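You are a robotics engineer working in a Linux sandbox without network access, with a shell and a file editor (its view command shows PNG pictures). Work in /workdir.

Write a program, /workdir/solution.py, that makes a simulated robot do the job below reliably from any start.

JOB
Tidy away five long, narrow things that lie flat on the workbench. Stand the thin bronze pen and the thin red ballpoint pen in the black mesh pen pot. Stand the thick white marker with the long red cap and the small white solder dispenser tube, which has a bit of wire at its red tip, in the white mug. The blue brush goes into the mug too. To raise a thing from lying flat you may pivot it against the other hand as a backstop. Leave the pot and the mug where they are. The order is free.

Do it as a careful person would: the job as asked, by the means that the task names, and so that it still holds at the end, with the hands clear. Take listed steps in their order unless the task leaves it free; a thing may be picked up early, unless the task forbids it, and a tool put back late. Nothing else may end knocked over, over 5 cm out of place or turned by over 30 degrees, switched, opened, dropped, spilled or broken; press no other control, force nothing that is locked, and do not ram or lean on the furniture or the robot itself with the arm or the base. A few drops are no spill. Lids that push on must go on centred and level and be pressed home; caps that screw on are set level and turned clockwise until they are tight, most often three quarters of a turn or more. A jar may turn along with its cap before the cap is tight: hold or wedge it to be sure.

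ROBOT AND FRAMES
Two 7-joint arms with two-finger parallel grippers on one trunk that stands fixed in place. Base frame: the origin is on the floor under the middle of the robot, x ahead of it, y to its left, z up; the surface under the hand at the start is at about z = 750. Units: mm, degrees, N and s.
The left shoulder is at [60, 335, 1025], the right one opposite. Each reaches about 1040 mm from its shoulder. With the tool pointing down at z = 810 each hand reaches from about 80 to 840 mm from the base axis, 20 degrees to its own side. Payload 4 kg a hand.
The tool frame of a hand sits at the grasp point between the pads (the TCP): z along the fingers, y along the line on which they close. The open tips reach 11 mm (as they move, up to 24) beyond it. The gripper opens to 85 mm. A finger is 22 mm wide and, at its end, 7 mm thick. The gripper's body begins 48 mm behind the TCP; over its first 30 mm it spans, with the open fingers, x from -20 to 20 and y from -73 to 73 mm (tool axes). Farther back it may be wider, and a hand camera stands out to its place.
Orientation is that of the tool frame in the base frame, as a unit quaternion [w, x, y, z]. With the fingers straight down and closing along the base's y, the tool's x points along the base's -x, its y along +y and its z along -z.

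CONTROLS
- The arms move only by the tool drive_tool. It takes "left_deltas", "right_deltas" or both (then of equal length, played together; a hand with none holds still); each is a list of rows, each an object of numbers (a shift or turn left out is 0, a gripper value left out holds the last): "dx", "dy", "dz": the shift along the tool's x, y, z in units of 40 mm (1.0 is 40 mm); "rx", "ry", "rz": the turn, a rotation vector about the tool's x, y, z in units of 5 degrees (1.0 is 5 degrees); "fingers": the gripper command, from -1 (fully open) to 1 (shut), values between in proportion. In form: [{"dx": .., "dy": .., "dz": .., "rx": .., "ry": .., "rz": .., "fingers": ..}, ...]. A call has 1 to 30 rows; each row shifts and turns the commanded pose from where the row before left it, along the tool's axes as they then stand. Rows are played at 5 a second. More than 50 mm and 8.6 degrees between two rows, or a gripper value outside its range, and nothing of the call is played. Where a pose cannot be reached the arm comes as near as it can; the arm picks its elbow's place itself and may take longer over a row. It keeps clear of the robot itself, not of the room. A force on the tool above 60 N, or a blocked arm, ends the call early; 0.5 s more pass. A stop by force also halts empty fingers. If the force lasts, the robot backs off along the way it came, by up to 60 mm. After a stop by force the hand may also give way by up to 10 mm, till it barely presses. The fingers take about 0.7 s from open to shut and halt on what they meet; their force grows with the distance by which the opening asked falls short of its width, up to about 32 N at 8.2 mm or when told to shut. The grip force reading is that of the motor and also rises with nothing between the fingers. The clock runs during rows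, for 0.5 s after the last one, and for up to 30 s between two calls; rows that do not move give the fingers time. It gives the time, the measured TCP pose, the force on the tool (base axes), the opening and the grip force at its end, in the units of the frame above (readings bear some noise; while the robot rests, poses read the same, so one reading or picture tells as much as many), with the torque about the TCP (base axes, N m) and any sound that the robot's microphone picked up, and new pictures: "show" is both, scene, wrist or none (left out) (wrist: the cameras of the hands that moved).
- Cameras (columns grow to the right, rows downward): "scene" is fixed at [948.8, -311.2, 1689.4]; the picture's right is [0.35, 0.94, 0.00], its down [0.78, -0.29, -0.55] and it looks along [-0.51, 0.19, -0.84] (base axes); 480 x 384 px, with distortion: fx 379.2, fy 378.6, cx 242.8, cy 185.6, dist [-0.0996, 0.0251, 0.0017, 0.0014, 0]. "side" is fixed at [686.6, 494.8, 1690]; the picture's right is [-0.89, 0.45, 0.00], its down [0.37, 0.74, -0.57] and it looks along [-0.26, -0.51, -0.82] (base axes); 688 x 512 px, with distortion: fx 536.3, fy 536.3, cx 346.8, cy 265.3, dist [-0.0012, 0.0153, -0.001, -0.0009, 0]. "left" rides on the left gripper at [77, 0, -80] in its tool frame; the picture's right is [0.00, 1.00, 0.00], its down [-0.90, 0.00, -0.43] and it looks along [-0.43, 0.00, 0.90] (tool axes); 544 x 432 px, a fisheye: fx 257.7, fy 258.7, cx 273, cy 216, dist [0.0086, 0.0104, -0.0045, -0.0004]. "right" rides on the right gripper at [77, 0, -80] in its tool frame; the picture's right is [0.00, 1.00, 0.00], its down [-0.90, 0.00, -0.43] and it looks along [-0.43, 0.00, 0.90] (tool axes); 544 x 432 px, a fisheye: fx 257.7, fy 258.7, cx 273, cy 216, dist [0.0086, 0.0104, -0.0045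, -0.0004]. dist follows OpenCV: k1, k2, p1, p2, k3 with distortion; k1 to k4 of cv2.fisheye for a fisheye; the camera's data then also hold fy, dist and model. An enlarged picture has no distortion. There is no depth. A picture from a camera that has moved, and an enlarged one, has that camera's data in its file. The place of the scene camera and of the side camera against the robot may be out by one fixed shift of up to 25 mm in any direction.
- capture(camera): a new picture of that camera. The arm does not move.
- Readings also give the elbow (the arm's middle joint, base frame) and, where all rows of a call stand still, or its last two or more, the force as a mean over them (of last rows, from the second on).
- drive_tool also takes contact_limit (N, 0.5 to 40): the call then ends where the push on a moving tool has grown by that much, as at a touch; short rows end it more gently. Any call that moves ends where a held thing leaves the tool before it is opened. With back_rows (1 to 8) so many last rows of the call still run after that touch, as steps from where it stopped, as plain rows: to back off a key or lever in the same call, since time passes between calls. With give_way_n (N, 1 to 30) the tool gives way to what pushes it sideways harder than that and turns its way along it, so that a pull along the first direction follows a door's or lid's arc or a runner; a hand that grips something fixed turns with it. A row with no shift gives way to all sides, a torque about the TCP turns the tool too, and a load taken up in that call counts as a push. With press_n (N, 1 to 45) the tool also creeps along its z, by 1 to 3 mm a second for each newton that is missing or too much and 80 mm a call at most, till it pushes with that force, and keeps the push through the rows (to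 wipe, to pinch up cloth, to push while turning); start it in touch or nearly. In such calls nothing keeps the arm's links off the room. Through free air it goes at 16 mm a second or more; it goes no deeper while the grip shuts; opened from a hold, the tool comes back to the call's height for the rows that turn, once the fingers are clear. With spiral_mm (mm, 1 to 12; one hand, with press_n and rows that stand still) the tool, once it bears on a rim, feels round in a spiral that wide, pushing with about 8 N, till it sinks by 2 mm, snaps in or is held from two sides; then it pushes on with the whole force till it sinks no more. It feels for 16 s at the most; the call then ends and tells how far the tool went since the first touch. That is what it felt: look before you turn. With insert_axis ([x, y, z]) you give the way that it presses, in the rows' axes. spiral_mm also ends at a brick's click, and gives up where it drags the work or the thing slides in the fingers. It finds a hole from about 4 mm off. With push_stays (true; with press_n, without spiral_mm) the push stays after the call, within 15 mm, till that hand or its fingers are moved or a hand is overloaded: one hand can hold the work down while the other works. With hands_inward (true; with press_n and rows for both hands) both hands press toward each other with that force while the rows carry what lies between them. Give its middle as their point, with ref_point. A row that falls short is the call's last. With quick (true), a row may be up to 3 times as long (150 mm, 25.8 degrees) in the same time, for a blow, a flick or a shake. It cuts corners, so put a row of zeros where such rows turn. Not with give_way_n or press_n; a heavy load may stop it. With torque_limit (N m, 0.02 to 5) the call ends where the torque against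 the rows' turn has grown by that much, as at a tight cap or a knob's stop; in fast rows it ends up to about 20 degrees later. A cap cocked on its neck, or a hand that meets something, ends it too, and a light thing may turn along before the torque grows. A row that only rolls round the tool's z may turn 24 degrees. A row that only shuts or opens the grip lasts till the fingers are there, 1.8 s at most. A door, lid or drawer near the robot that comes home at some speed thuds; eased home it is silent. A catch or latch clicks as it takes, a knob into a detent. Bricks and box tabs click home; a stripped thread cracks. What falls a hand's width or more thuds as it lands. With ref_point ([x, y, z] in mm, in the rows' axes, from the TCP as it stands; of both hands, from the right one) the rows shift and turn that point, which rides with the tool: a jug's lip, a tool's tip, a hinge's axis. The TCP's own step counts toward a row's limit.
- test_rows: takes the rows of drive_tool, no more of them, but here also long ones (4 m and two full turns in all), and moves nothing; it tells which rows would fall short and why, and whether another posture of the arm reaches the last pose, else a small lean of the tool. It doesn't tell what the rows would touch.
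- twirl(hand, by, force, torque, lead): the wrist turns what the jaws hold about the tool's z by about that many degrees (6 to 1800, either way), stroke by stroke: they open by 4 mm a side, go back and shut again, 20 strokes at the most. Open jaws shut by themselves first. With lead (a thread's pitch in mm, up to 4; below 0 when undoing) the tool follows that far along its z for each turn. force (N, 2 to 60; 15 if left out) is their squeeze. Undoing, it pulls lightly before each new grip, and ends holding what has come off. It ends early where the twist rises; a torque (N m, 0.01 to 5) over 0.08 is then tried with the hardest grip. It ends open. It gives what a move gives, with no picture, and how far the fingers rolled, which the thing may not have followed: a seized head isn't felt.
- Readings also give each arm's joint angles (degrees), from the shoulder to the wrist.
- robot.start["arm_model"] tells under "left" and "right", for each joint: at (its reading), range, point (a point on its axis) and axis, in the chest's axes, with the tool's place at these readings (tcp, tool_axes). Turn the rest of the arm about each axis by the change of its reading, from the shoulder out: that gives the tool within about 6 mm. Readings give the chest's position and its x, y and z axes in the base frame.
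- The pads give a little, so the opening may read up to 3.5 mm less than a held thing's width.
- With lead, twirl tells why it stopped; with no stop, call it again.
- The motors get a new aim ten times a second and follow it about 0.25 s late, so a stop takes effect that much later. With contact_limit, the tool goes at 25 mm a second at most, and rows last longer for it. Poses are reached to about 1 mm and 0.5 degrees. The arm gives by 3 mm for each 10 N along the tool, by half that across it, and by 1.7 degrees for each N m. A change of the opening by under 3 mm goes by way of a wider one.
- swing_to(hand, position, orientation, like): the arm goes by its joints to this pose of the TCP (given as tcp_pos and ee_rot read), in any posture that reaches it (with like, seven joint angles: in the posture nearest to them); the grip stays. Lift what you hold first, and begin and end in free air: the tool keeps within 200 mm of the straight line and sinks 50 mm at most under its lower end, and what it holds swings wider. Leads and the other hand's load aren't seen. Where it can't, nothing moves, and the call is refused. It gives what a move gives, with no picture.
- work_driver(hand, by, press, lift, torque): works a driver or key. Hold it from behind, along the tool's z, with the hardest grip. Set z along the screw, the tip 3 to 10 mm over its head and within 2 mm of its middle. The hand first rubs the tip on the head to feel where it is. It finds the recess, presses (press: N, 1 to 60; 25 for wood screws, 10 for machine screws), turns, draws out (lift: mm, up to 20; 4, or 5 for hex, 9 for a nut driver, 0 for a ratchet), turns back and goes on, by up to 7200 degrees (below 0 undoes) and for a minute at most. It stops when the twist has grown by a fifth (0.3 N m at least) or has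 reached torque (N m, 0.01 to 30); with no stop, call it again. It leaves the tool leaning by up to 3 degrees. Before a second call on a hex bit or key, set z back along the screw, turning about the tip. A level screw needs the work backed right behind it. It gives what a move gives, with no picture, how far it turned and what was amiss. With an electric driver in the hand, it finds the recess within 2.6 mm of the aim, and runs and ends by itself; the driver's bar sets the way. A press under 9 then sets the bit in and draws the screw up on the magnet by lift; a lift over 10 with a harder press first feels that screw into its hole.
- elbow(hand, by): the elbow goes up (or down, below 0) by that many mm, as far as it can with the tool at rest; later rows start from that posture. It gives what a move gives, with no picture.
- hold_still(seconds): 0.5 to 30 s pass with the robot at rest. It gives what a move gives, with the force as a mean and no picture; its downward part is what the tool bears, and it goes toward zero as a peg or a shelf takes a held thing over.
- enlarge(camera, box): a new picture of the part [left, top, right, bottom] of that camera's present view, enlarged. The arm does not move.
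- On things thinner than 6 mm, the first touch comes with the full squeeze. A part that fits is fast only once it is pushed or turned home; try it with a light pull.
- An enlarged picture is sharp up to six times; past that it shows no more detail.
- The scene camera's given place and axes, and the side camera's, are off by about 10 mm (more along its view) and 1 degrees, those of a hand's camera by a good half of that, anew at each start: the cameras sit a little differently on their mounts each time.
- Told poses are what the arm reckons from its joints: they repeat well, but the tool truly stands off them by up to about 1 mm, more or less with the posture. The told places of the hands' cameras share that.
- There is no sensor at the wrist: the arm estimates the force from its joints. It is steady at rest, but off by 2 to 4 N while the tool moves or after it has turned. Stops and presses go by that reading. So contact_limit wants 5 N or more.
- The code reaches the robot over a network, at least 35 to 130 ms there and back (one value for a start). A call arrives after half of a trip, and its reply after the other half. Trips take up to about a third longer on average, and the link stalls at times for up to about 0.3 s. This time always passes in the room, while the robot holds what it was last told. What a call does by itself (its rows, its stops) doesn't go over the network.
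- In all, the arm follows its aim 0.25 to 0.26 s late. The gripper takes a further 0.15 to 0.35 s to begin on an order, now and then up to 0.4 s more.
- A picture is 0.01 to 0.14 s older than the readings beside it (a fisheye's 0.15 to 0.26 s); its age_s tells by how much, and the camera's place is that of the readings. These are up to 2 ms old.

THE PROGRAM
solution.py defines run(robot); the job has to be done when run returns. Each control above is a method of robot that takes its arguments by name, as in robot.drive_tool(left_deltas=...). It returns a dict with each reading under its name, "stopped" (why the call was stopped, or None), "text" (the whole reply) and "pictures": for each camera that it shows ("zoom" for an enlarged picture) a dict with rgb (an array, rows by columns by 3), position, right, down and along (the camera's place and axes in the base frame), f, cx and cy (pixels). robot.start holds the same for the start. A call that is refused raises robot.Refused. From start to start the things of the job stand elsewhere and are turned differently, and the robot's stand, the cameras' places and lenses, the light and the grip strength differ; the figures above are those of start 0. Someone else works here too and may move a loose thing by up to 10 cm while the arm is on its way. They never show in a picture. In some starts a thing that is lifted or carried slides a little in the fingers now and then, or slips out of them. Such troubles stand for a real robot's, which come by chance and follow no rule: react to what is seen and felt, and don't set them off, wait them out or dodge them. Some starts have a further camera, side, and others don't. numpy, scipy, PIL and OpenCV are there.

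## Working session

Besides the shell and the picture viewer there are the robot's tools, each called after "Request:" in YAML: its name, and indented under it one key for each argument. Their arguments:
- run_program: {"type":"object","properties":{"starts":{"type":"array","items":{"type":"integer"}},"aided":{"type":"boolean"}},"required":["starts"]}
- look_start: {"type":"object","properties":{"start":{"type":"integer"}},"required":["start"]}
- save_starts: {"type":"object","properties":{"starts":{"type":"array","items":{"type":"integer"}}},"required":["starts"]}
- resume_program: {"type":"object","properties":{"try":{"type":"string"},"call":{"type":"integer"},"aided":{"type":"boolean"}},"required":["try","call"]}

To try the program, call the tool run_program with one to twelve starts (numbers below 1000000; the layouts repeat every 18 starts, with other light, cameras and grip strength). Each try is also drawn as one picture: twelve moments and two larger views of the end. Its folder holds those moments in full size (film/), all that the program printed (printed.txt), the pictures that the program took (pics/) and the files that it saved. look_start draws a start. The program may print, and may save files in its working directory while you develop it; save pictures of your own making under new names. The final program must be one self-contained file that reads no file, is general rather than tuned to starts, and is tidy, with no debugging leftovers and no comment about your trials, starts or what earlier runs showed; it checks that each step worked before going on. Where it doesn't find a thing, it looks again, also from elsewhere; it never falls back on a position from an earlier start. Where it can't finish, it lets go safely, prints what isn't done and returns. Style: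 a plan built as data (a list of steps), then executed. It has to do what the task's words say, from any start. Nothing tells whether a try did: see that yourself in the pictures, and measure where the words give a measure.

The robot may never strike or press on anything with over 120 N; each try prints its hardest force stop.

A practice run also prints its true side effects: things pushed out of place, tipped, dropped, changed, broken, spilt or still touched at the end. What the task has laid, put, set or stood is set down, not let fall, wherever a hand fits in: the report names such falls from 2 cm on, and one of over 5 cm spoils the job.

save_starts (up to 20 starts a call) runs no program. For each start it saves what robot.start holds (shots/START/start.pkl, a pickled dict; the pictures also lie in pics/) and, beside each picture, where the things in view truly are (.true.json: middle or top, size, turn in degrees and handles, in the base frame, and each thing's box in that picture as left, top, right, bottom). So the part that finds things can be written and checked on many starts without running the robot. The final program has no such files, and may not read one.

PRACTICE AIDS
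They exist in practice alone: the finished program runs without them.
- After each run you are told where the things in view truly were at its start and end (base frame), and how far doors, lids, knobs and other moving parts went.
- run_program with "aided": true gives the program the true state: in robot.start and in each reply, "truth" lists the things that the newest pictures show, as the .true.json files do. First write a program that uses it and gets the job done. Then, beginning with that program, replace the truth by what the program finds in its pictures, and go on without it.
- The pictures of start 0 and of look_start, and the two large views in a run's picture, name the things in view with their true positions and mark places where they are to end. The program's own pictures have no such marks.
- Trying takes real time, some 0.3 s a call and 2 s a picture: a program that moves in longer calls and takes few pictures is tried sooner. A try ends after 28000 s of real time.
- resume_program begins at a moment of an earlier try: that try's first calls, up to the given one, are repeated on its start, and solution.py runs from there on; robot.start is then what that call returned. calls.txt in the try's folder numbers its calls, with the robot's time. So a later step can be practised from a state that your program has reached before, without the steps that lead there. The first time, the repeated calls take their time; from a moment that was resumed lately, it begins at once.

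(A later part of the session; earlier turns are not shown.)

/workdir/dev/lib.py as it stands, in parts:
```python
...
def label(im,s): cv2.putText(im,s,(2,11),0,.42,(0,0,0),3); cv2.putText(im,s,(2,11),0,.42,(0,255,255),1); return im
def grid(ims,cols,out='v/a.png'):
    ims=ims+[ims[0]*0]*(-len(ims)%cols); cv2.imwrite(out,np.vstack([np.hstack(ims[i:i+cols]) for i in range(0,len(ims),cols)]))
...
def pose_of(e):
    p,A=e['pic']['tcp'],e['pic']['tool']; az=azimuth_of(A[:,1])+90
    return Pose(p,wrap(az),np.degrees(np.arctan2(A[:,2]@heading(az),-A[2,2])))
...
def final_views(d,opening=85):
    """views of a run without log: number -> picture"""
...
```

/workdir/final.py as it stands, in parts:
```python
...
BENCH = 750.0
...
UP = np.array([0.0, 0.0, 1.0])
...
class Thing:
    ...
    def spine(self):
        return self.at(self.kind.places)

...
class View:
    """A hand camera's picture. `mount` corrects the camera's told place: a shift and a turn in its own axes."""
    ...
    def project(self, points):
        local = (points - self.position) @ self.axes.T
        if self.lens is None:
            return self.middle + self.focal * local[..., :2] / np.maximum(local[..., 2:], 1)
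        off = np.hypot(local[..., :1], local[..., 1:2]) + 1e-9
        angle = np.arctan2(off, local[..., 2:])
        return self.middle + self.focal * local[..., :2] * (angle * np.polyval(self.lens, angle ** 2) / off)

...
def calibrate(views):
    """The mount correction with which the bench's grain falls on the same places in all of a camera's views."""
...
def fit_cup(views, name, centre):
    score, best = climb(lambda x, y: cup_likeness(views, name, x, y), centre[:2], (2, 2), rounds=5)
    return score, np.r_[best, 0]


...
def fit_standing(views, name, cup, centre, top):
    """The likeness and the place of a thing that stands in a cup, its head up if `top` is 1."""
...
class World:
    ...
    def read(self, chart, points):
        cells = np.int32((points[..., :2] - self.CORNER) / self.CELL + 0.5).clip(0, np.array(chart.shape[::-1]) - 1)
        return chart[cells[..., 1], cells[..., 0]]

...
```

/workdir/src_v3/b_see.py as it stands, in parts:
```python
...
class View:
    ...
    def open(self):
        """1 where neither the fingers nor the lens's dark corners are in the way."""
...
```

```bash
cd /workdir; cut -c1-150 runs/025_start167/calls.txt | sed -n 1,5p; wc -l runs/025_start167/calls.txt; ls runs/025_start167/pics/*.png | xargs -n1 basename | tr '\n' ' '; cat dev/t60.py; cat dev/lib.py; cat build.sh
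```

```text
1 2.4 s swing_to
2 4.8 s swing_to
3 8.8 s swing_to
4 9.9 s hold_still
5 10.0 s capture
622 runs/025_start167/calls.txt
000_left.png 000_right.png 000_scene.png 000_side.png 006_right.png 009_right.png 013_right.png 022_left.png 025_left.png 030_left.png 034_left.png 040_left.png 045_left.png 065_left.png 069_left.png 074_left.png 080_left.png 088_left.png 091_left.png 092_zoom.png 096_left.png 097_zoom.png 100_left.png 101_zoom.png 112_left.png 118_left.png 121_left.png 129_left.png 133_left.png 138_left.png 144_left.png 152_left.png 155_left.png 156_zoom.png 159_left.png 160_zoom.png 165_left.png 166_zoom.png 174_left.png 178_left.png 193_left.png 196_left.png 201_left.png 204_left.png 211_right.png 215_right.png 218_right.png 227_left.png 230_left.png 236_left.png 244_left.png 247_left.png 252_left.png 255_left.png 261_right.png 264_right.png 268_right.png 277_left.png 280_left.png 285_left.png 292_left.png 299_left.png 302_left.png 310_left.png 317_left.png 321_left.png 324_left.png 351_left.png 354_left.png 359_left.png 362_left.png 368_right.png 371_right.png 374_right.png 378_right.png 382_right.png 385_right.png 391_left.png 395_left.png 399_left.png 402_left.png 403_zoom.png 406_left.png 407_zoom.png 411_left.png 412_zoom.png 419_left.png 426_left.png 429_left.png 435_left.png 438_left.png 445_left.png 448_left.png 453_left.png 456_left.png 462_right.png 465_right.png 468_right.png 478_left.png 484_left.png 490_left.png 493_left.png 509_left.png 512_left.png 517_left.png 526_left.png 529_left.png 533_left.png 536_left.png 543_right.png 546_right.png 549_right.png 554_right.png 558_right.png 561_right.png 567_left.png 571_left.png 574_left.png 577_left.png 578_zoom.png 582_left.png 583_zoom.png 586_left.png 587_zoom.png 595_right.png 598_right.png 616_right.png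 619_right.png 624_right.png 629_right.png 635_right.png 638_right.png 639_zoom.png 642_right.png 643_zoom.png 646_right.png 647_zoom.png 651_right.png 652_zoom.png 655_right.png 656_zoom.png 659_right.png 660_zoom.png 663_right.png 664_zoom.png 667_right.png 668_zoom.png 671_right.png 672_zoom.png exec(open('dev/lib.py').read())
P=final_views('runs/021_start133')
ML=calibrate([View(P[n],np.zeros(6)) for n in (22,26,31,34)]); MR=calibrate([View(P[n],np.zeros(6)) for n in (6,10,14)])
pickle.dump((ML,MR),open('v/m133.pkl','wb'))
print(ML,MR)
def V(n,op=17): 
    p=dict(P[n],opening=op); return View(p,ML if p['cam']=='left' else MR)
views=[V(n) for n in (346,349,350,353,354,357,358)]
s,c=fit_cup(views,'pot',np.array([391.,57,0])); print(s,c)
s,t=fit_standing(views,'red pen','pot',c,1); print(s,t.spine[[0,-1]])
for vs in ([V(390,28),V(394,28),V(399,28)],[V(394,28),V(413,9)]):
    s,t2=fit_standing(vs,'red pen','pot',c,1); print(s,t2.spine[[0,-1]])
for n in (334,339,346,407,413,421):
    p=pose_of({'pic':P[n]}); print(n,p)
import pickle,sys,glob,time,os,json
for f in ('src/a_head.py','src/b_arm.py','src/b_see.py','src/c_world.py','src/d_plan.py','src/e_hands.py','src/f_job.py','dev/truthworld.py'): exec(compile(open(f).read(),f,'exec'))
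np.set_printoptions(suppress=True,precision=1,linewidth=190)
def logs(pat):
    for f in sorted(glob.glob(pat+'/log.pkl'),key=lambda f:(f[:8],int(f.split('start')[1].split('/')[0].split('_')[0]))):
        L=pickle.load(open(f,'rb'))
        if not L: continue
        if 'aim' in L[0]:
            M=pickle.load(open(f.replace('log.pkl','mount.pkl'),'rb')); L=[e for e in L if e['cam'] in SIDE]
            for e in L:
                st=e['state']; cam=e['cam']; p,R=np.array(st[cam+'_tcp_pos']),Rotation.from_quat(np.roll(st[cam+'_ee_rot'],-1)).as_matrix()
                e['pic'].update(position=p+R@CAMERA,tcp=p,tool=R,opening=st[cam+'_opening']); e['tag']={'survey':'tour'}.get(e['tag'],e['tag'])
        else:
            M={e['cam']:e['mount'] for e in L if e['mount'] is not None}
        for e in L: e['view']=View(e['pic'],M.get(e['cam'],np.zeros(6)))
        yield f[5:-8],L
class TW:
    def __init__(s,T): s.cups={};s.things={};s.inside={}; from_truth(s,T)
def err(t,u): d=t.centre-u.centre; return np.array([d@u.axis,d@np.cross(UP,u.axis),wrap(azimuth_of(t.axis)-azimuth_of(u.axis))]).round(1)
def strip(v,t,k=2):
    side=unit(np.cross(t.axis,t.centre-v.position)); U,V=np.meshgrid(np.arange(-85,85,1/k),np.arange(-20,20,1/k))
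    return v.sample(v.rgb,t.at(U)+V[...,None]*side)[...,::-1].copy()
def label(im,s): cv2.putText(im,s,(2,11),0,.42,(0,0,0),3); cv2.putText(im,s,(2,11),0,.42,(0,255,255),1); return im
def grid(ims,cols,out='v/a.png'):
    ims=ims+[ims[0]*0]*(-len(ims)%cols); cv2.imwrite(out,np.vstack([np.hstack(ims[i:i+cols]) for i in range(0,len(ims),cols)]))
def world_of(L,n=6):
    S=[e for e in L if e['tag']=='tour'][:n]; T=sum((e['truth'] for e in S),[]); w=World(); from_truth(w,T); w.handles={'mug':[t['yaw'] for t in T if t['name']=='mug'][0]}
    w.chart([e['view'] for e in S]); return w
ST=pickle.load(open('shots/0/start.pkl','rb'))
def world_at(L,i):
    """the job's own world at log entry i"""
    e=L[i]; w=World(); T=[j for j in range(i) if L[j]['tag']=='tour']; last=[T[-1]]
    while last[0]-1 in T: last.insert(0,last[0]-1)
    nxt=L[last[-1]+1]
    w.cups=dict(nxt['cups']); w.things={k:Thing(KINDS[k],*v) for k,v in nxt['things'].items()}; w.inside=dict(nxt['inside'])
    V=[L[j]['view'] for j in last]; w.handles={c:find_handle(V,c,w.cups[c]) for c in w.cups}; w.chart(V)
    w.cups=dict(e['cups']); w.things={k:Thing(KINDS[k],*v) for k,v in e['things'].items()}; w.inside=dict(e['inside'])
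    return w
def pose_of(e):
    p,A=e['pic']['tcp'],e['pic']['tool']; az=azimuth_of(A[:,1])+90
    return Pose(p,wrap(az),np.degrees(np.arctan2(A[:,2]@heading(az),-A[2,2])))
def hold_of(e): c,a,pl,top=e['hold']; return Hold(e['cam'],Thing(KINDS[e['name']],c,a),pl,top)
def arms_of(name):
    st=pickle.load(open('shots/%d/start.pkl'%(int(name.split('start')[1].split('_')[0])%18),'rb')); return {h:Arm(st,h) for h in SIDE}
def final_views(d,opening=85):
    """views of a run without log: number -> picture"""
    out={}; cam=None
    for f in sorted(glob.glob(d+'/pics/*.json')):
        n,c=os.path.basename(f)[:-5].split('_'); n=int(n)
        if n==0 or 'true' in c: continue
        pic=json.load(open(f)); pic['rgb']=cv2.imread(f[:-4]+'png')[...,::-1].copy(); pic['position']=np.array(pic['position'])
        if c!='zoom':
            cam=c; r,dn,al=[np.array(pic[k]) for k in('right','down','along')]
            tool=np.column_stack([-0.902*dn-0.431*al,r,-0.431*dn+0.902*al]); tcp=pic['position']-tool@CAMERA
        pic.update(tool=tool,tcp=tcp,opening=opening,cam=cam,zoom=c=='zoom'); out[n]=pic
    return out
#!/bin/bash
cd /workdir; cat src/a_head.py src/b_arm.py src/b_see.py src/c_world.py src/d_plan.py src/e_hands.py src/f_job.py > final.py
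if [ "$1" = final ]; then cp final.py solution.py; else cat final.py dev/wrap.py $2 > solution.py; fi
python -c "import ast;ast.parse(open('solution.py').read())"
```

```bash
cd /workdir; cat mont.py; D=runs/025_start167/pics; python mont.py v/a.png 4 0.8 $D/285_left.png $D/292_left.png $D/299_left.png $D/302_left.png $D/310_left.png $D/317_left.png $D/321_left.png $D/324_left.png $D/351_left.png $D/354_left.png $D/402_left.png $D/403_zoom.png; awk '$1>=280 && $1<=352' runs/025_start167/calls.txt | cut -c1-140
```

```text
import sys,cv2,numpy as np
def mont(files,cols,out,scale=1.0):
    ims=[cv2.imread(f) for f in files]
    h=max(i.shape[0] for i in ims);w=max(i.shape[1] for i in ims)
    rows=(len(ims)+cols-1)//cols
    M=np.zeros((rows*h,cols*w,3),np.uint8)
    for k,i in enumerate(ims):
        M[k//cols*h:k//cols*h+i.shape[0],k%cols*w:k%cols*w+i.shape[1]]=i
    if scale!=1: M=cv2.resize(M,None,fx=scale,fy=scale,interpolation=cv2.INTER_CUBIC if scale>1 else cv2.INTER_AREA)
    cv2.imwrite(out,M)
if __name__=='__main__':
    mont(sys.argv[4:],int(sys.argv[2]),sys.argv[1],float(sys.argv[3]))
280 587.1 s hold_still
281 587.4 s capture
282 593.4 s drive_tool
283 594.5 s hold_still
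284 594.5 s capture
285 596.4 s drive_tool
286 598.0 s drive_tool
287 599.3 s drive_tool
288 600.1 s drive_tool
289 600.9 s drive_tool
290 601.7 s drive_tool
291 604.1 s drive_tool
292 605.8 s drive_tool
293 607.0 s drive_tool
294 607.8 s drive_tool
295 609.6 s drive_tool
296 610.4 s drive_tool
297 613.6 s drive_tool
298 615.9 s drive_tool
299 616.7 s drive_tool
300 618.7 s drive_tool
301 621.4 s drive_tool
302 624.9 s drive_tool
303 629.7 s drive_tool
304 631.1 s drive_tool
305 632.5 s drive_tool
306 633.9 s drive_tool
307 638.0 s swing_to
308 639.6 s drive_tool
309 640.7 s hold_still
310 640.8 s capture
311 643.6 s swing_to
312 644.7 s hold_still
313 644.8 s capture
314 647.9 s swing_to
315 650.8 s swing_to
316 651.9 s hold_still
317 652.1 s capture
318 654.2 s swing_to
319 655.3 s hold_still
320 655.4 s capture
321 658.4 s swing_to
322 661.3 s swing_to
323 663.4 s swing_to
324 665.3 s swing_to
325 666.4 s hold_still
326 666.5 s capture
327 669.1 s swing_to
328 670.2 s hold_still
329 670.3 s capture
330 674.2 s swing_to
331 675.3 s hold_still
332 675.4 s capture
333 706.8 s swing_to
334 707.9 s hold_still
335 708.0 s capture
336 711.0 s swing_to
337 714.0 s swing_to
338 715.1 s hold_still
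339 715.2 s capture
340 717.9 s swing_to
341 719.0 s hold_still
342 719.1 s capture
343 723.0 s swing_to
344 726.9 s swing_to
345 730.8 s swing_to
346 734.5 s swing_to
347 735.7 s hold_still
348 735.8 s capture
349 738.5 s swing_to
350 741.2 s swing_to
351 742.3 s hold_still
352 742.4 s capture
```

View /workdir/v/a.png

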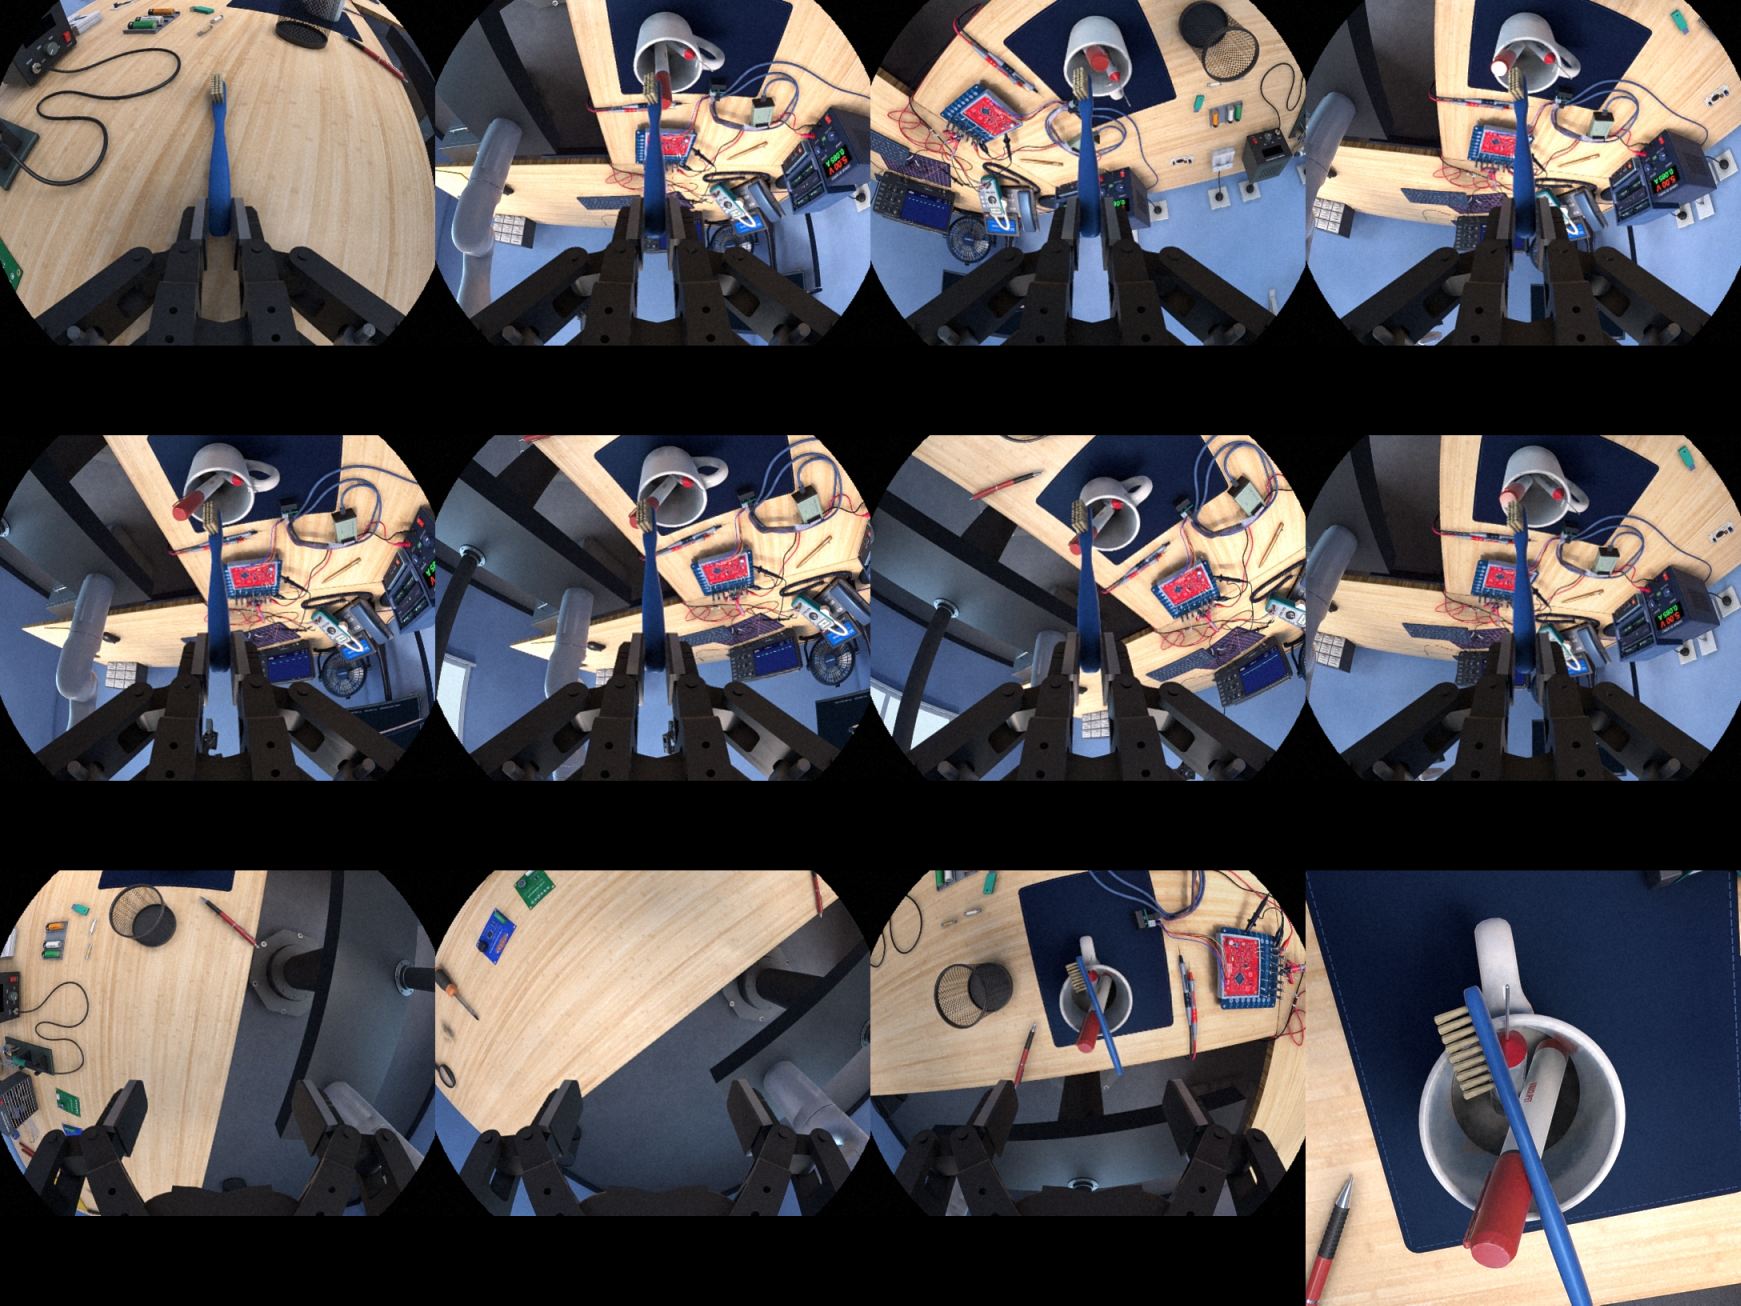

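```bash
cd /workdir; awk '$1>=236 && $1<=310' runs/025_start167/calls.txt | awk '{printf "%s:%s:%s  ", $1,$2,$4}'; echo; grep -c capture runs/025_start167/calls.txt; grep -n enlarge runs/025_start167/calls.txt | head -20; cat > dev/t70.py <<'E'
exec(open('dev/lib.py').read())
P=final_views('runs/025_start167')
caps=[int(l.split()[0]) for l in open('runs/025_start167/calls.txt') if 'capture' in l or 'enlarge' in l]
print(len(caps),len(P))
for (n,p),c in zip(P.items(),caps):
    if 270<n<360: 
        q=pose_of({'pic':p}); print(n,c,p['cam'],q.p,round(q.azimuth),round(q.tilt))
E
export OMP_NUM_THREADS=1; python dev/t70.py; ls runs/025_start167/film
```

```text
236:499.8:swing_to  237:503.0:swing_to  238:504.4:drive_tool  239:505.5:hold_still  240:505.6:capture  241:509.7:drive_tool  242:510.8:hold_still  243:510.9:capture  244:511.9:drive_tool  245:513.5:drive_tool  246:514.9:drive_tool  247:516.0:hold_still  248:516.1:capture  249:517.4:drive_tool  250:522.7:drive_tool  251:525.3:drive_tool  252:527.3:drive_tool  253:528.4:hold_still  254:528.5:capture  255:530.9:drive_tool  256:534.0:drive_tool  257:535.1:drive_tool  258:536.5:drive_tool  259:541.4:drive_tool  260:542.5:hold_still  261:542.6:capture  262:547.0:drive_tool  263:548.1:hold_still  264:548.2:capture  265:550.0:drive_tool  266:556.4:drive_tool  267:557.5:drive_tool  268:560.0:drive_tool  269:563.2:drive_tool  270:564.4:hold_still  271:564.5:capture  272:566.8:drive_tool  273:573.0:drive_tool  274:574.2:drive_tool  275:576.6:drive_tool  276:580.2:drive_tool  277:581.3:hold_still  278:581.4:capture  279:586.0:drive_tool  280:587.1:hold_still  281:587.4:capture  282:593.4:drive_tool  283:594.5:hold_still  284:594.5:capture  285:596.4:drive_tool  286:598.0:drive_tool  287:599.3:drive_tool  288:600.1:drive_tool  289:600.9:drive_tool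  290:601.7:drive_tool  291:604.1:drive_tool  292:605.8:drive_tool  293:607.0:drive_tool  294:607.8:drive_tool  295:609.6:drive_tool  296:610.4:drive_tool  297:613.6:drive_tool  298:615.9:drive_tool  299:616.7:drive_tool  300:618.7:drive_tool  301:621.4:drive_tool  302:624.9:drive_tool  303:629.7:drive_tool  304:631.1:drive_tool  305:632.5:drive_tool  306:633.9:drive_tool  307:638.0:swing_to  308:639.6:drive_tool  309:640.7:hold_still  310:640.8:capture  
124
74:74 156.6 s enlarge
78:78 160.3 s enlarge
82:82 163.3 s enlarge
130:130 253.4 s enlarge
134:134 256.8 s enlarge
139:139 264.3 s enlarge
359:359 782.1 s enlarge
363:363 785.1 s enlarge
367:367 788.0 s enlarge
527:527 1140.5 s enlarge
531:531 1143.4 s enlarge
535:535 1146.0 s enlarge
586:586 1251.8 s enlarge
590:590 1254.6 s enlarge
594:594 1257.6 s enlarge
598:598 1272.5 s enlarge
602:602 1275.2 s enlarge
606:606 1277.8 s enlarge
610:610 1293.7 s enlarge
614:614 1296.2 s enlarge
145 145
277 240 left [534.9 355.1 881.3] -70 52
280 243 left [535.2 353.4 804.4] -69 52
285 248 left [539.2 351.9 775.6] -71 52
292 254 left [ 453.4  -84.8 1037.2] 90 -38
299 261 left [ 431.3 -107.2 1037.2] 150 -38
302 264 left [ 457.7  -88.2 1037.8] 105 -37
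310 271 left [ 476.3  -92.5 1035.3] 75 -38
317 278 left [ 467.5  -80.8 1037.8] 60 -38
321 281 left [ 468.9  -86.9 1040.9] 45 -26
324 284 left [ 449.8  -94.2 1035.6] 105 -37
351 310 left [ 369.7  191.2 1031.6] -80 8
354 313 left [ 390.1  451.2 1032. ] -40 2
359 317 left [ 590.1  371.4 1031.8] 40 4
00_0s.png
01_39s.png
02_99s.png
03_131s.png
04_195s.png
05_277s.png
06_411s.png
07_586s.png
08_831s.png
09_977s.png
10_1142s.png
11_1322s.png
```

```bash
cd /workdir; cat dev/wrap.py; ls dev; cat > dev/t71.py <<'E'
exec(open('dev/lib.py').read())
P=final_views('runs/025_start167')
ML=calibrate([View(P[n],np.zeros(6)) for n in (22,25,30,34)]); MR=calibrate([View(P[n],np.zeros(6)) for n in (6,9,13)])
pickle.dump((ML,MR),open('v/m167.pkl','wb'))
def V(n,op=17): 
    p=dict(P[n],opening=op); return View(p,ML if p['cam']=='left' else MR)
views=[V(n,25) for n in (152,155,156,159,160,165,166)]
s,c=fit_cup(views,'mug',np.array([469.,-119,0])); print(s,c)
for nm,top in (('marker',1),('marker',-1),('solder tube',1)):
    s,t=fit_standing(views,nm,'mug',c,top); print(nm,s,(t.spine[[0,-1]]-c).ravel())
ims=[]
for n in (156,160,166): ims.append(cv2.resize(P[n]['rgb'][...,::-1],(400,400)))
ims.append(ims[0]*0)
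for n in (292,299,302,310,317,321,324):
    v=V(n,12); print(n,fit_cup([v],'mug',c))
    for nm,top in (('marker',1),('solder tube',1)):
        s,t=fit_standing([v],nm,'mug',c,top); print('  ',nm,round(s,2),(t.spine[[0,-1]]-c).ravel())
    x,y=v.project(c+(BENCH+75)*UP).astype(int); y=max(y,65)
    ims.append(label(cv2.resize(P[n]['rgb'][y-65:y+85,x-75:x+75,::-1],(400,400),interpolation=cv2.INTER_CUBIC),str(n)))
grid(ims,4)
E
export OMP_NUM_THREADS=1; timeout 400 python dev/t71.py
```

```text
# ======== dev wrapper: logs only, never feeds truth to the job
import pickle,time,sys,traceback
NAMES={"solder tube":"solder wire dispenser","marker":"marker pen","brush":"antistatic brush","red pen":"pen","bronze pen":"bronze pen","mug":"mug","pot":"pen pot"}
LOG=[]; TR={}; JOB=[]
np.set_printoptions(suppress=True,precision=1,linewidth=200)
def T(): return f"[{JOB[0].hands.state['t']:.0f}]"
_call=Hands.call
def call(s,control,**k):
    r=_call(s,control,**k); TR['n']=TR.get('n',0)+1
    if r.get('pictures'): TR['truth']=[t for t in r.get('truth',[]) if t['name'] in NAMES.values()]
    if r.get('stopped'):
        h=JOB[0].hand; st=str(r['stopped']); rows=len(k.get(h+'_deltas',[]))
        if not (f'row {rows} ' in st and 'as much as was asked' in st): print('   STOP',T(),'call',TR['n'],'rows',rows,st.replace('the force on the tool changed by as much as was asked; the commanded pose now lies on','touch').replace('stopped in ','')[:70],'F',JOB[0].hands.state[h+'_wrist_force'],r[h+'_wrist_force'])
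    if 'sound' in r.get('text','').lower() or 'thud' in r.get('text',''): print('   SOUND',T(),[l for l in r['text'].split('\n') if 'ound' in l or 'thud' in l])
    return r
Hands.call=call
def tr(n):
    for t in TR.get('truth',[]):
        if t['name']==NAMES[n]: return t
def terr(n,c):
    t=tr(n)
    if not t: return ''
    u=np.array(t['centre'])
    if n=='mug': u=u-19*heading(t['yaw'])
    return (c-u)[:2 if n in CUPS else 3]
_look=Job.look
def look(s,box=None):
    v=_look(s,box); f=sys._getframe(1); tag=f.f_code.co_name.replace('take','confirm').replace('come_over','confirm').replace('look_down_on','inspect')
    LOG.append(dict(tag=tag,cam=s.hand,pic=v.picture,truth=TR.get('truth',[]),mount=s.mounts.get(s.hand),inside=dict(s.world.inside),call=TR['n'],
        things={k:(t.centre,t.axis) for k,t in s.world.things.items()},cups=dict(s.world.cups),joints=s.hands.joints(s.hand),name=TR.get('name'),
        hold=s.hold and (s.hold.thing.centre,s.hold.thing.axis,s.hold.place,s.hold.top)))
    return v
Job.look=look
def wrapf(name,show):
    f=globals()[name]
    def g(*a,**k):
        r=f(*a,**k); who=sys._getframe(1).f_code.co_name
        if who in('spot','inspect','lower_into','confirm_cup','come_over') or name in('fit_standing','find_lying'): show(who,r,*a)
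        return r
    globals()[name]=g
wrapf('find_lying',lambda w,R,v,k,o:[print(f'   find {k.name} {r[0]:.2f} h{k.height}',r[1].centre[:2],round(azimuth_of(r[1].axis)),terr(k.name,r[1].centre)) for r in R[:1]])
_fu=find_upright
def find_upright(v,k,c):
    R=list(_fu(v,k,c))
    for r in R: print(f'   upright {k.name} {r[0]:.2f}',r[1].centre[:2],terr(k.name,r[1].centre))
    return R
wrapf('find_cup',lambda w,r,v,n:print(f'   find {n} {r[0]:.2f}',r[1][:2],terr(n,r[1])))
_cf=Job.confirm
def cf(s,p,V):
    k=s.world.things[p.hold.thing.name]; t=refit(V,refit(V,k)[1])[1]
    print(f'   confirm {likeness(V[-1:],t):.2f} by {np.linalg.norm(k.spine-t.spine,axis=1).max():.1f}',terr(t.name,t.centre)); return _cf(s,p,V)
Job.confirm=cf
wrapf('fit_cup',lambda w,r,v,n,c:print(f'   {w} {n} {r[0]:.2f}',(r[1]-c)[:2],terr(n,r[1])))
wrapf('fit_standing',lambda w,r,v,n,*a:print(f'      in {n} {r[0]:.2f} lean {np.degrees(np.arccos(abs(r[1].axis[2]))):.0f}',terr(n,r[1].centre)))
wrapf('fit_held',lambda w,r,v,p,g,pl:print(f'   held {r[0]:.2f} slide {(r[1].at(pl)-g.at(pl))@g.axis:.0f} turn {np.degrees(np.arcsin(r[1].axis@np.cross([0,1,0],g.axis))):.1f} open {v.picture["opening"]}',terr(g.name,v.from_tool(r[1].centre))))
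_take=Job.take
def take(s,p):
    TR['name']=p.hold.thing.name; print(T(),'call',TR['n'],'TAKE',p.hold.thing.name,p.hold.hand,'place',round(p.hold.place),'top',p.hold.top,'tilt',p.pose.tilt,'az',round(p.pose.azimuth),'cost',round(p.cost)); _take(s,p); print('   grip',s.hands.opening(s.hand),'z',s.trail[0].p[2].round(1))
Job.take=take
_fd=Hands.feel_down
def fd(s,h,pose,force):
    j=JOB[0]
    if sys._getframe(1).f_code.co_name=='lower_into':
        n=j.hold.thing.name; cup=[c for st,*c in PLAN if c and c[0]==n][0][1]; R=j.world.rings(without=n); sp=j.hold.seen_from(pose).spine
        print('   down az',round(pose.azimuth),'lean',round(pose.tilt-j.hold.upright_tilt),'foot',(pose.to_base(j.hold.foot)-j.world.cups[cup]).round(),'lane',(gaps(sp,R)-j.hold.thing.kind.radii).min().round(1),'hand',round(gap(pose.to_base(hand_points(j.hold.thing.kind.release_width)),R),1))
    r=_fd(s,h,pose,force)
    left=np.linalg.norm(s.pose(h).p-pose.p)
    if left>3.5: print('   left',round(left,1),r)
    return r
Hands.feel_down=fd
_ld=Job.lay_down
def ld(s,pose): print(T(),'LAY',pose.p,round(pose.azimuth)); _ld(s,pose)
Job.lay_down=ld
_init=Job.__init__
def init(s,r): _init(s,r); JOB.append(s)
Job.__init__=init
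_run=run
def run(robot):
    try: _run(robot); print('END',T(),'calls',TR['n'],'cpu',round(time.process_time()),'MB',__import__('resource').getrusage(0).ru_maxrss//1024)
    except Exception: print(traceback.format_exc())
    finally:
        pickle.dump(LOG,open('log.pkl','wb')); print(' '*3000)
base.py
brief.sh
cal0.py
cal1.py
camgeo.py
col0.py
col1.py
drop.py
e1.py
e2.py
e3.py
e4.py
e5.py
e6.py
e7.py
job_aided.py
kin.py
lib.py
mon.sh
solve.py
stale.py
sub.py
surveyonly.py
t20.py
t21.py
t22.py
t23.py
t24.py
t25.py
t26.py
t27.py
t28.py
t29.py
t30.py
t31.py
t32.py
t33.py
t34.py
t35.py
t36.py
t37.py
t38.py
t39.py
t40.py
t41.py
t42.py
t43.py
t44.py
t50.py
t51.py
t52.py
t53.py
t54.py
t55.py
t56.py
t57.py
t58.py
t60.py
t61.py
t62.py
t63.py
t64.py
t70.py
truthworld.py
wrap.py
0.7931633258283871 [ 469.3 -117.6    0. ]
marker 0.3326114632681835 [ -7.5 -15.6 761.3  -3.9 -10.1 893.5]
marker 0.34361219703425916 [ -1.6 -14.  888.   21.8  15.8 761.3]
solder tube 0.4648386067828772 [ -5.2 -12.3 761.2 -11.3 -17.8 883.5]
292 (0.6019233071058145, array([ 469.8, -117.6,    0. ]))
   marker 0.24 [ -7.7  -5.4 761.3  -1.9 -21.2 892.6]
   solder tube 0.28 [ -4.5 -14.1 761.2  -7.7 -30.5 882.6]
299 (0.6187048144971989, array([ 469.9, -117.3,    0. ]))
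   marker 0.18 [ 14.8   7.3 761.3 -25.4  15.2 887.1]
   solder tube 0.24 [  5.5 -17.4 761.2 -29.9  11.1 874.9]
302 (0.5120822946896922, array([ 469.8, -117.3,    0. ]))
   marker 0.18 [ -6.7 -27.5 761.2 -30.1  24.7 880.5]
   solder tube 0.23 [  2.3  -8.1 761.2  40.5  13.4 875.6]
310 (0.5858747484120901, array([ 469. , -117.3,    0. ]))
   marker 0.23 [  3.  -15.4 761.3 -40.    9.5 883.9]
   solder tube 0.23 [-15.6 -22.5 761.2 -26.4  11.6 878.4]
317 (0.6329406070979291, array([ 469. , -117.3,    0. ]))
   marker 0.17 [ -8.7 -25.4 761.2  27.7  30.4 875.5]
   solder tube 0.28 [ -1.1 -21.3 761.1 -43.2  10.  871.8]
321 (0.5493346392399985, array([ 470.4, -118.8,    0. ]))
   marker 0.19 [-16.8 -20.6 761.2  31.6  27.2 874.6]
   solder tube 0.26 [ -0.2 -17.7 761.2  32.5  16.7 874.1]
324 (0.5107969929671962, array([ 467.8, -118.4,    0. ]))
   marker 0.17 [ 21.  -18.7 761.2   9.2  31.8 883. ]
   solder tube 0.25 [  7.7 -11.  761.2  39.3  12.8 877.1]
```

View /workdir/v/a.png

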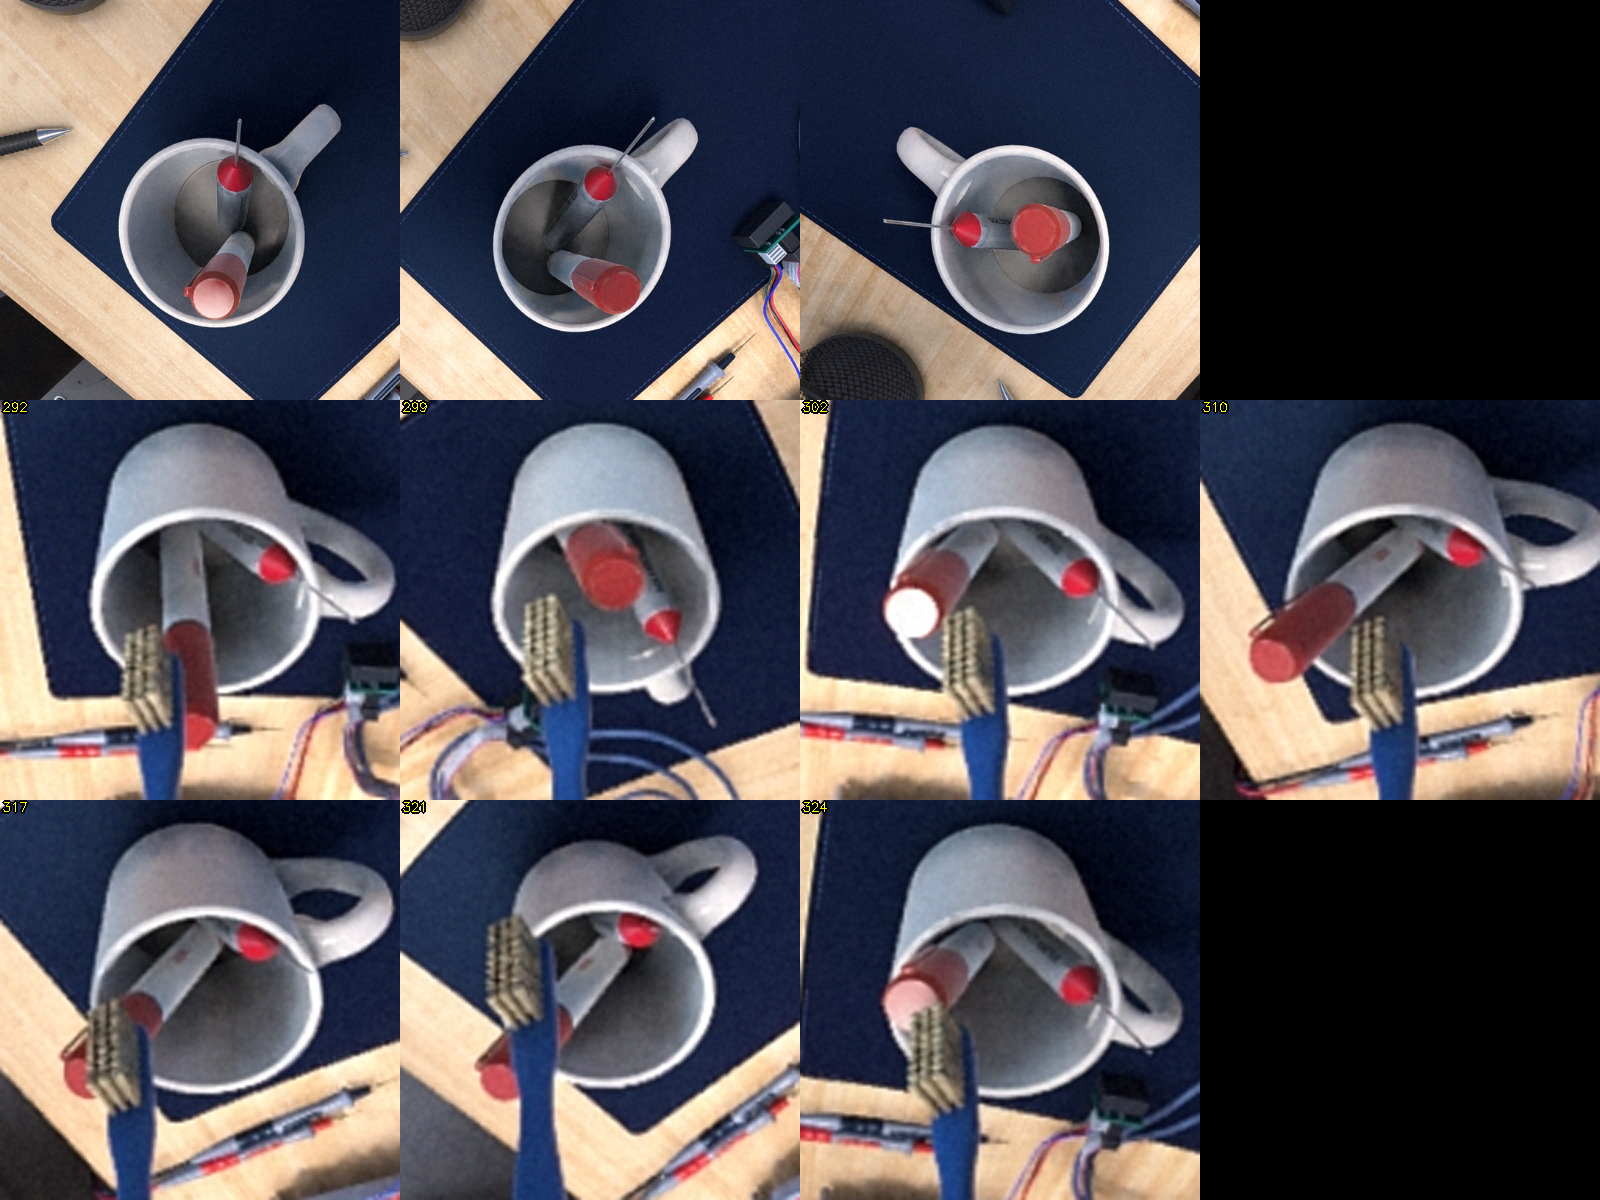

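```bash
cd /workdir; ./build.sh dev
```

```text
(no output)
```

Request:
run_program:
  starts: [167]
  aided: true

```text
start 167: the program ran to its end; ended at 1038 s after 505 calls; force stops 0; side effects: none; picture: runs/026_start167/film.png
truly, at the start (base frame, mm): bronze pen middle [713.0, -430.0, 755.0], turned -43.0 degrees; pen pot middle [512.0, 45.0, 799.0], turned 70.0 degrees; pen middle [381.0, 18.0, 755.0], turned -33.0 degrees; antistatic brush middle [533.0, 269.0, 756.0], turned -4.0 degrees; mug middle [488.0, -119.0, 799.0], turned -1.0 degrees; marker pen middle [387.0, 300.0, 759.0], turned -79.0 degrees; solder wire dispenser middle [498.0, 140.0, 758.0], turned -90.0 degrees; red hook-up wire middle [518.0, -286.0, 784.0]; blue hook-up wire middle [513.0, -284.0, 782.0]; black hook-up wire middle [520.0, -287.0, 781.0]; orange hook-up wire middle [525.0, -288.0, 778.0]; leather desk pad middle [524.0, -138.0, 751.0], turned -179.0 degrees; teal hook-up wire middle [528.0, -289.0, 775.0]; black test probe middle [460.0, -267.0, 756.0], turned -85.0 degrees; debug adapter middle [566.0, -213.0, 766.0], turned 180.0 degrees; ribbon cable middle [564.0, -237.0, 766.0], turned to -0.0 degrees (shut 0.0, open 80.0)
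truly, at the end (base frame, mm): bronze pen middle [496.0, 47.0, 813.0], turned 178.0 degrees; pen pot middle [511.0, 46.0, 799.0], turned 69.0 degrees; pen middle [528.0, 57.0, 820.0], turned 44.0 degrees; antistatic brush middle [480.0, -125.0, 820.0], turned -19.0 degrees; mug middle [488.0, -118.0, 799.0], turned -1.0 degrees; marker pen middle [459.0, -136.0, 826.0], turned -115.0 degrees; solder wire dispenser middle [486.0, -135.0, 820.0], turned -115.0 degrees; probe needle seven middle [417.0, -491.0, 789.0], slid to -0.0 (shut 0.0, open 12.0); probe needle six middle [433.0, -495.0, 790.0], slid to -0.0 (shut 0.0, open 12.0); red test lead middle [402.0, -626.0, 759.0]; probe needle five middle [441.0, -494.0, 789.0], slid to -0.0 (shut 0.0, open 12.0); probe needle three middle [470.0, -506.0, 790.0], slid to 0.0 (shut 0.0, open 4.0); needle post seven middle [431.0, -454.0, 787.0], turned to 0.0 degrees (shut 0.0, open 25.0); test lead clip middle [486.0, -515.0, 797.0], turned 176.0 degrees; needle post six middle [445.0, -455.0, 787.0], turned to 0.0 degrees (shut 0.0, open 25.0); probe needle two middle [488.0, -506.0, 790.0], slid to 0.0 (shut 0.0, open 4.0)
truly, parts that move: ribbon cable turns from 0 (shut) to 80 (open) degrees: -0 at the start, -0 to -0 on the way, 0 at the end; needle point one turns from 0 (shut) to -6 (open) degrees: 0.2 at the start, 0.2 to 0.2 on the way, 0.2 at the end; needle point two turns from 0 (shut) to -6 (open) degrees: 0.2 at the start, 0.2 to 0.2 on the way, 0.2 at the end; needle post one turns from 0 (shut) to 9 (open) degrees: 0 at the start, 0 to 0 on the way, 0 at the end; ribbon cable turns from 0 (shut) to 80 (open) degrees: 0.1 at the start, 0.1 to 0.2 on the way, 0.2 at the end; ribbon cable turns from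 0 (shut) to 80 (open) degrees: -0.1 at the start, -0.1 to -0.1 on the way, -0.1 at the end; ribbon cable turns from 0 (shut) to 80 (open) degrees: -0.2 at the start, -0.2 to -0.2 on the way, -0.2 at the end; ribbon cable turns from 0 (shut) to 80 (open) degrees: -0 at the start, -0 to -0 on the way, 0 at the end
```

```bash
cd /workdir; ./build.sh final; grep -v '^ *$' runs/026_start167/printed.txt | grep -v -e 'upright' -e 'confirm ' -e 'come_over' | cut -c1-190 | head -150
```

```text
   find mug 0.61 [ 469.5 -118.1] [0.5 0.6]
   find pot 0.69 [511.9  45.1] [-0.1  0.1]
   find marker 0.67 h9 [387.2 301.6] -79 [0.2 1.6 0. ]
   find brush 0.78 h10 [530.1 269.4] -4 [-2.9  0.4  4. ]
   find solder tube 0.57 h8 [496.2 140.6] 0 [-1.8  0.6  0. ]
   find red pen 0.72 h5 [382.9  18.5] -33 [1.9 0.5 0. ]
   find bronze pen 0.66 h5 [ 714.9 -427.2] 47 [1.9 2.8 0. ]
[47] call 27 TAKE solder tube left place -39 top -1 tilt 14 az 0 cost 6
   grip 15.0 z 777.1
[100] LAY [464.  174.  777.1] -135
[107] call 44 TAKE solder tube right place 7 top 1 tilt 52 az 45 cost 10
   grip 15.6 z 774.5
   held 0.69 slide 0 turn -0.7 open 15.6 [ 0.4 -0.3  0.2]
   confirm_cup mug 0.67 [0.3 0.3] [0.8 0.9]
   down az 135 lean 13 foot [ -2.   5. 760.] lane 15.8 hand 3.8
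   inspect mug 0.88 [ 0.6 -0.6] [ 1.4 -0.7]
      in solder tube 0.54 lean 23 [ 2.   3.9 -2.5]
[172] call 85 TAKE marker left place 38 top 1 tilt 52 az 101 cost 0
   confirm_cup mug 0.77 [-1.5  0.5] [-0.1 -0.2]
   confirm_cup pot 0.79 [ 0.  -0.2] [-0.1 -0. ]
   grip 20.1 z 774.5
   held 0.88 slide 0 turn -0.8 open 20.1 [ 0.5  0.2 -0.8]
   confirm_cup mug 0.69 [ 0.9 -0.3] [ 0.8 -0.5]
   down az 60 lean -1 foot [-12. -20. 760.] lane 3.6 hand 11.9
   inspect mug 0.78 [-0.8  0.3] [ 0.  -0.2]
      in marker 0.29 lean 3 [ 1.6 -0.7  1.4]
      in solder tube 0.51 lean 22 [-3.6 -1.9 -2. ]
[272] call 142 TAKE brush left place 3 top 1 tilt 0 az 176 cost 0
   grip 11.6 z 775.2
[310] LAY [540.  267.  775.2] 270
[315] call 160 TAKE brush left place 44 top 1 tilt 52 az -90 cost 0
   grip 12.2 z 774.5
   STOP [336] call 176 rows 10 row 1 (left hand): the held thing left the tool; the commanded pose is F [-0.2, 0.5, -1.5] [0.7, 1.1, -1.0]
Trying again: the left hand did not get there: stopped in row 1 (left hand): the held thing left the tool; the commanded pose is now the measured one
   find mug 0.59 [ 469.7 -118.7] [ 0.7 -1.1]
   find pot 0.69 [512.1  45. ] [ 0.1 -0. ]
   find brush 0.31 h10 [ 476.2 -440.4] 3 [ -18.8 -718.4    4. ]
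   find brush 0.72 h6.5 [500.6 279.9] 135 [5.6 1.9 0.5]
   find red pen 0.72 h5 [383.1  18.5] -33 [2.1 0.5 0. ]
   find bronze pen 0.65 h5 [ 715.3 -426.7] 47 [2.3 3.3 0. ]
[383] call 205 TAKE brush left place 42 top 1 tilt 52 az -45 cost 3
Trying again: the brush is not in the fingers
[443] LAY [458.9 319.7 774.5] -44
   find mug 0.61 [ 469.7 -118.6] [ 0.7 -1. ]
   find pot 0.68 [512.2  45.1] [0.2 0.1]
   find brush 0.30 h10 [ 415.2 -410.6] 87 [ -84.8 -693.6    4. ]
   find brush 0.74 h6.5 [505.4 285.5] 137 [5.4 2.5 0.5]
   find red pen 0.73 h5 [383.1  18.3] -33 [2.1 0.3 0. ]
   find bronze pen 0.67 h5 [ 715.6 -426.7] 47 [2.6 3.3 0. ]
[491] call 251 TAKE brush left place 42 top 1 tilt 44 az -43 cost 6
Trying again: the brush is not in the fingers
[546] LAY [465.6 322.  776. ] -43
   find mug 0.61 [ 469.5 -118.3] [ 0.5 -0.6]
   find pot 0.68 [511.8  44.9] [-0.2 -0.1]
   find brush 0.32 h10 [ 414.7 -411.7] 87 [ -89.3 -697.7    4. ]
   find brush 0.74 h6.5 [509.3 288.7] 137 [5.3 2.7 0.5]
   find red pen 0.72 h5 [382.8  18.3] -33 [1.8 0.3 0. ]
   find bronze pen 0.66 h5 [ 715.1 -427. ] -133 [2.1 3.  0. ]
[594] call 297 TAKE brush left place 42 top 1 tilt 52 az -43 cost 3
   grip 12.2 z 774.5
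   held 0.80 slide -6 turn -1.5 open 11.9 [-0.3  0.3  3.2]
   confirm_cup mug 0.57 [-0.5  0.8] [0.  0.2]
   held 0.76 slide -5 turn -0.7 open 11.9 [0.3 0.4 3.7]
   confirm_cup mug 0.57 [ 0.  -0.3] [ 0.  -0.1]
   down az 45 lean 1 foot [-10.  20. 761.] lane 8.6 hand 14.1
   inspect mug 0.71 [-0.2 -0.8] [-0.1 -0.9]
      in marker 0.31 lean 3 [ 1.4 -1.2  1.4]
      in brush 0.56 lean 31 [0.9 3.3 1.1]
      in solder tube 0.42 lean 15 [-0.5 -3.3  0.5]
[698] call 344 TAKE red pen left place 6 top 1 tilt 0 az 147 cost 0
   confirm_cup mug 0.66 [0.2 0.9] [0. 0.]
   confirm_cup pot 0.79 [0.2 0.2] [0.  0.1]
   grip 9.9 z 775.2
[776] LAY [415.   95.  775.2] 270
[784] call 378 TAKE red pen left place 36 top 1 tilt 52 az -90 cost 0
   grip 9.2 z 774.5
   held 0.73 slide -1 turn -0.0 open 9.2 [-0.3  0.7  1.4]
   confirm_cup pot 0.79 [ 0.  -1.3] [ 0.  -1.3]
   down az -135 lean 4 foot [ -3.  -5. 754.] lane 26.5 hand 13.8
   inspect pot 0.71 [0.  1.3] [0.  0.1]
      in red pen 0.68 lean 22 [-1.1  0.8  0.7]
[836] call 416 TAKE bronze pen right place 8 top 1 tilt 0 az 47 cost 6
   grip 10.5 z 775.2
[883] LAY [590.  103.  775.2] 90
[894] call 436 TAKE bronze pen left place -32 top -1 tilt 52 az -90 cost 4
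   grip 10.5 z 774.5
   held 0.80 slide 0 turn -0.8 open 10.5 [-0.1 -1.5  4.3]
   confirm_cup pot 0.71 [-0.6 -0.9] [-0.6 -0.9]
   down az 120 lean -1 foot [  4. -23. 755.] lane 8.8 hand 5.6
   left 3.8 True
   inspect pot 0.68 [0.  1.2] [ 0.4 -0.6]
      in red pen 0.67 lean 23 [-2.7  0.1  0.6]
      in bronze pen 0.62 lean 27 [-3.2  3.1  0.2]
   inspect mug 0.73 [-0.2 -0.5] [-0.1 -0.4]
      in marker 0.26 lean 4 [0.4 0.6 1.4]
      in brush 0.59 lean 30 [0.6 3.7 1.4]
      in solder tube 0.49 lean 12 [-1.8 -2.6  1.2]
   inspect pot 0.66 [-0.6  0.5] [-0.2 -0.2]
      in red pen 0.65 lean 23 [-2.7 -0.2  0.4]
      in bronze pen 0.64 lean 23 [-6.   6.7  2. ]
Done: the marker stands in the mug.
Done: the brush stands in the mug.
Done: the solder tube stands in the mug.
Done: the red pen stands in the pot.
Done: the bronze pen stands in the pot.
END [1038] calls 505 cpu 234 MB 382
```

```bash
cd /workdir; cat > solution.py <<'E'
import numpy as np
def run(robot):
    s=robot.start
    print(s.get('text','')[:900])
    for cam in ('left','side','scene'):
        try: r=robot.capture(camera=cam)
        except Exception as e: print(e); continue
        for t in r.get('truth',[]):
            if t['name'] in ("solder wire dispenser","marker pen","antistatic brush","mug"): print(cam,t)
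    robot.enlarge(camera='side',box=[300,130,440,270])
E
```

```text
(no output)
```

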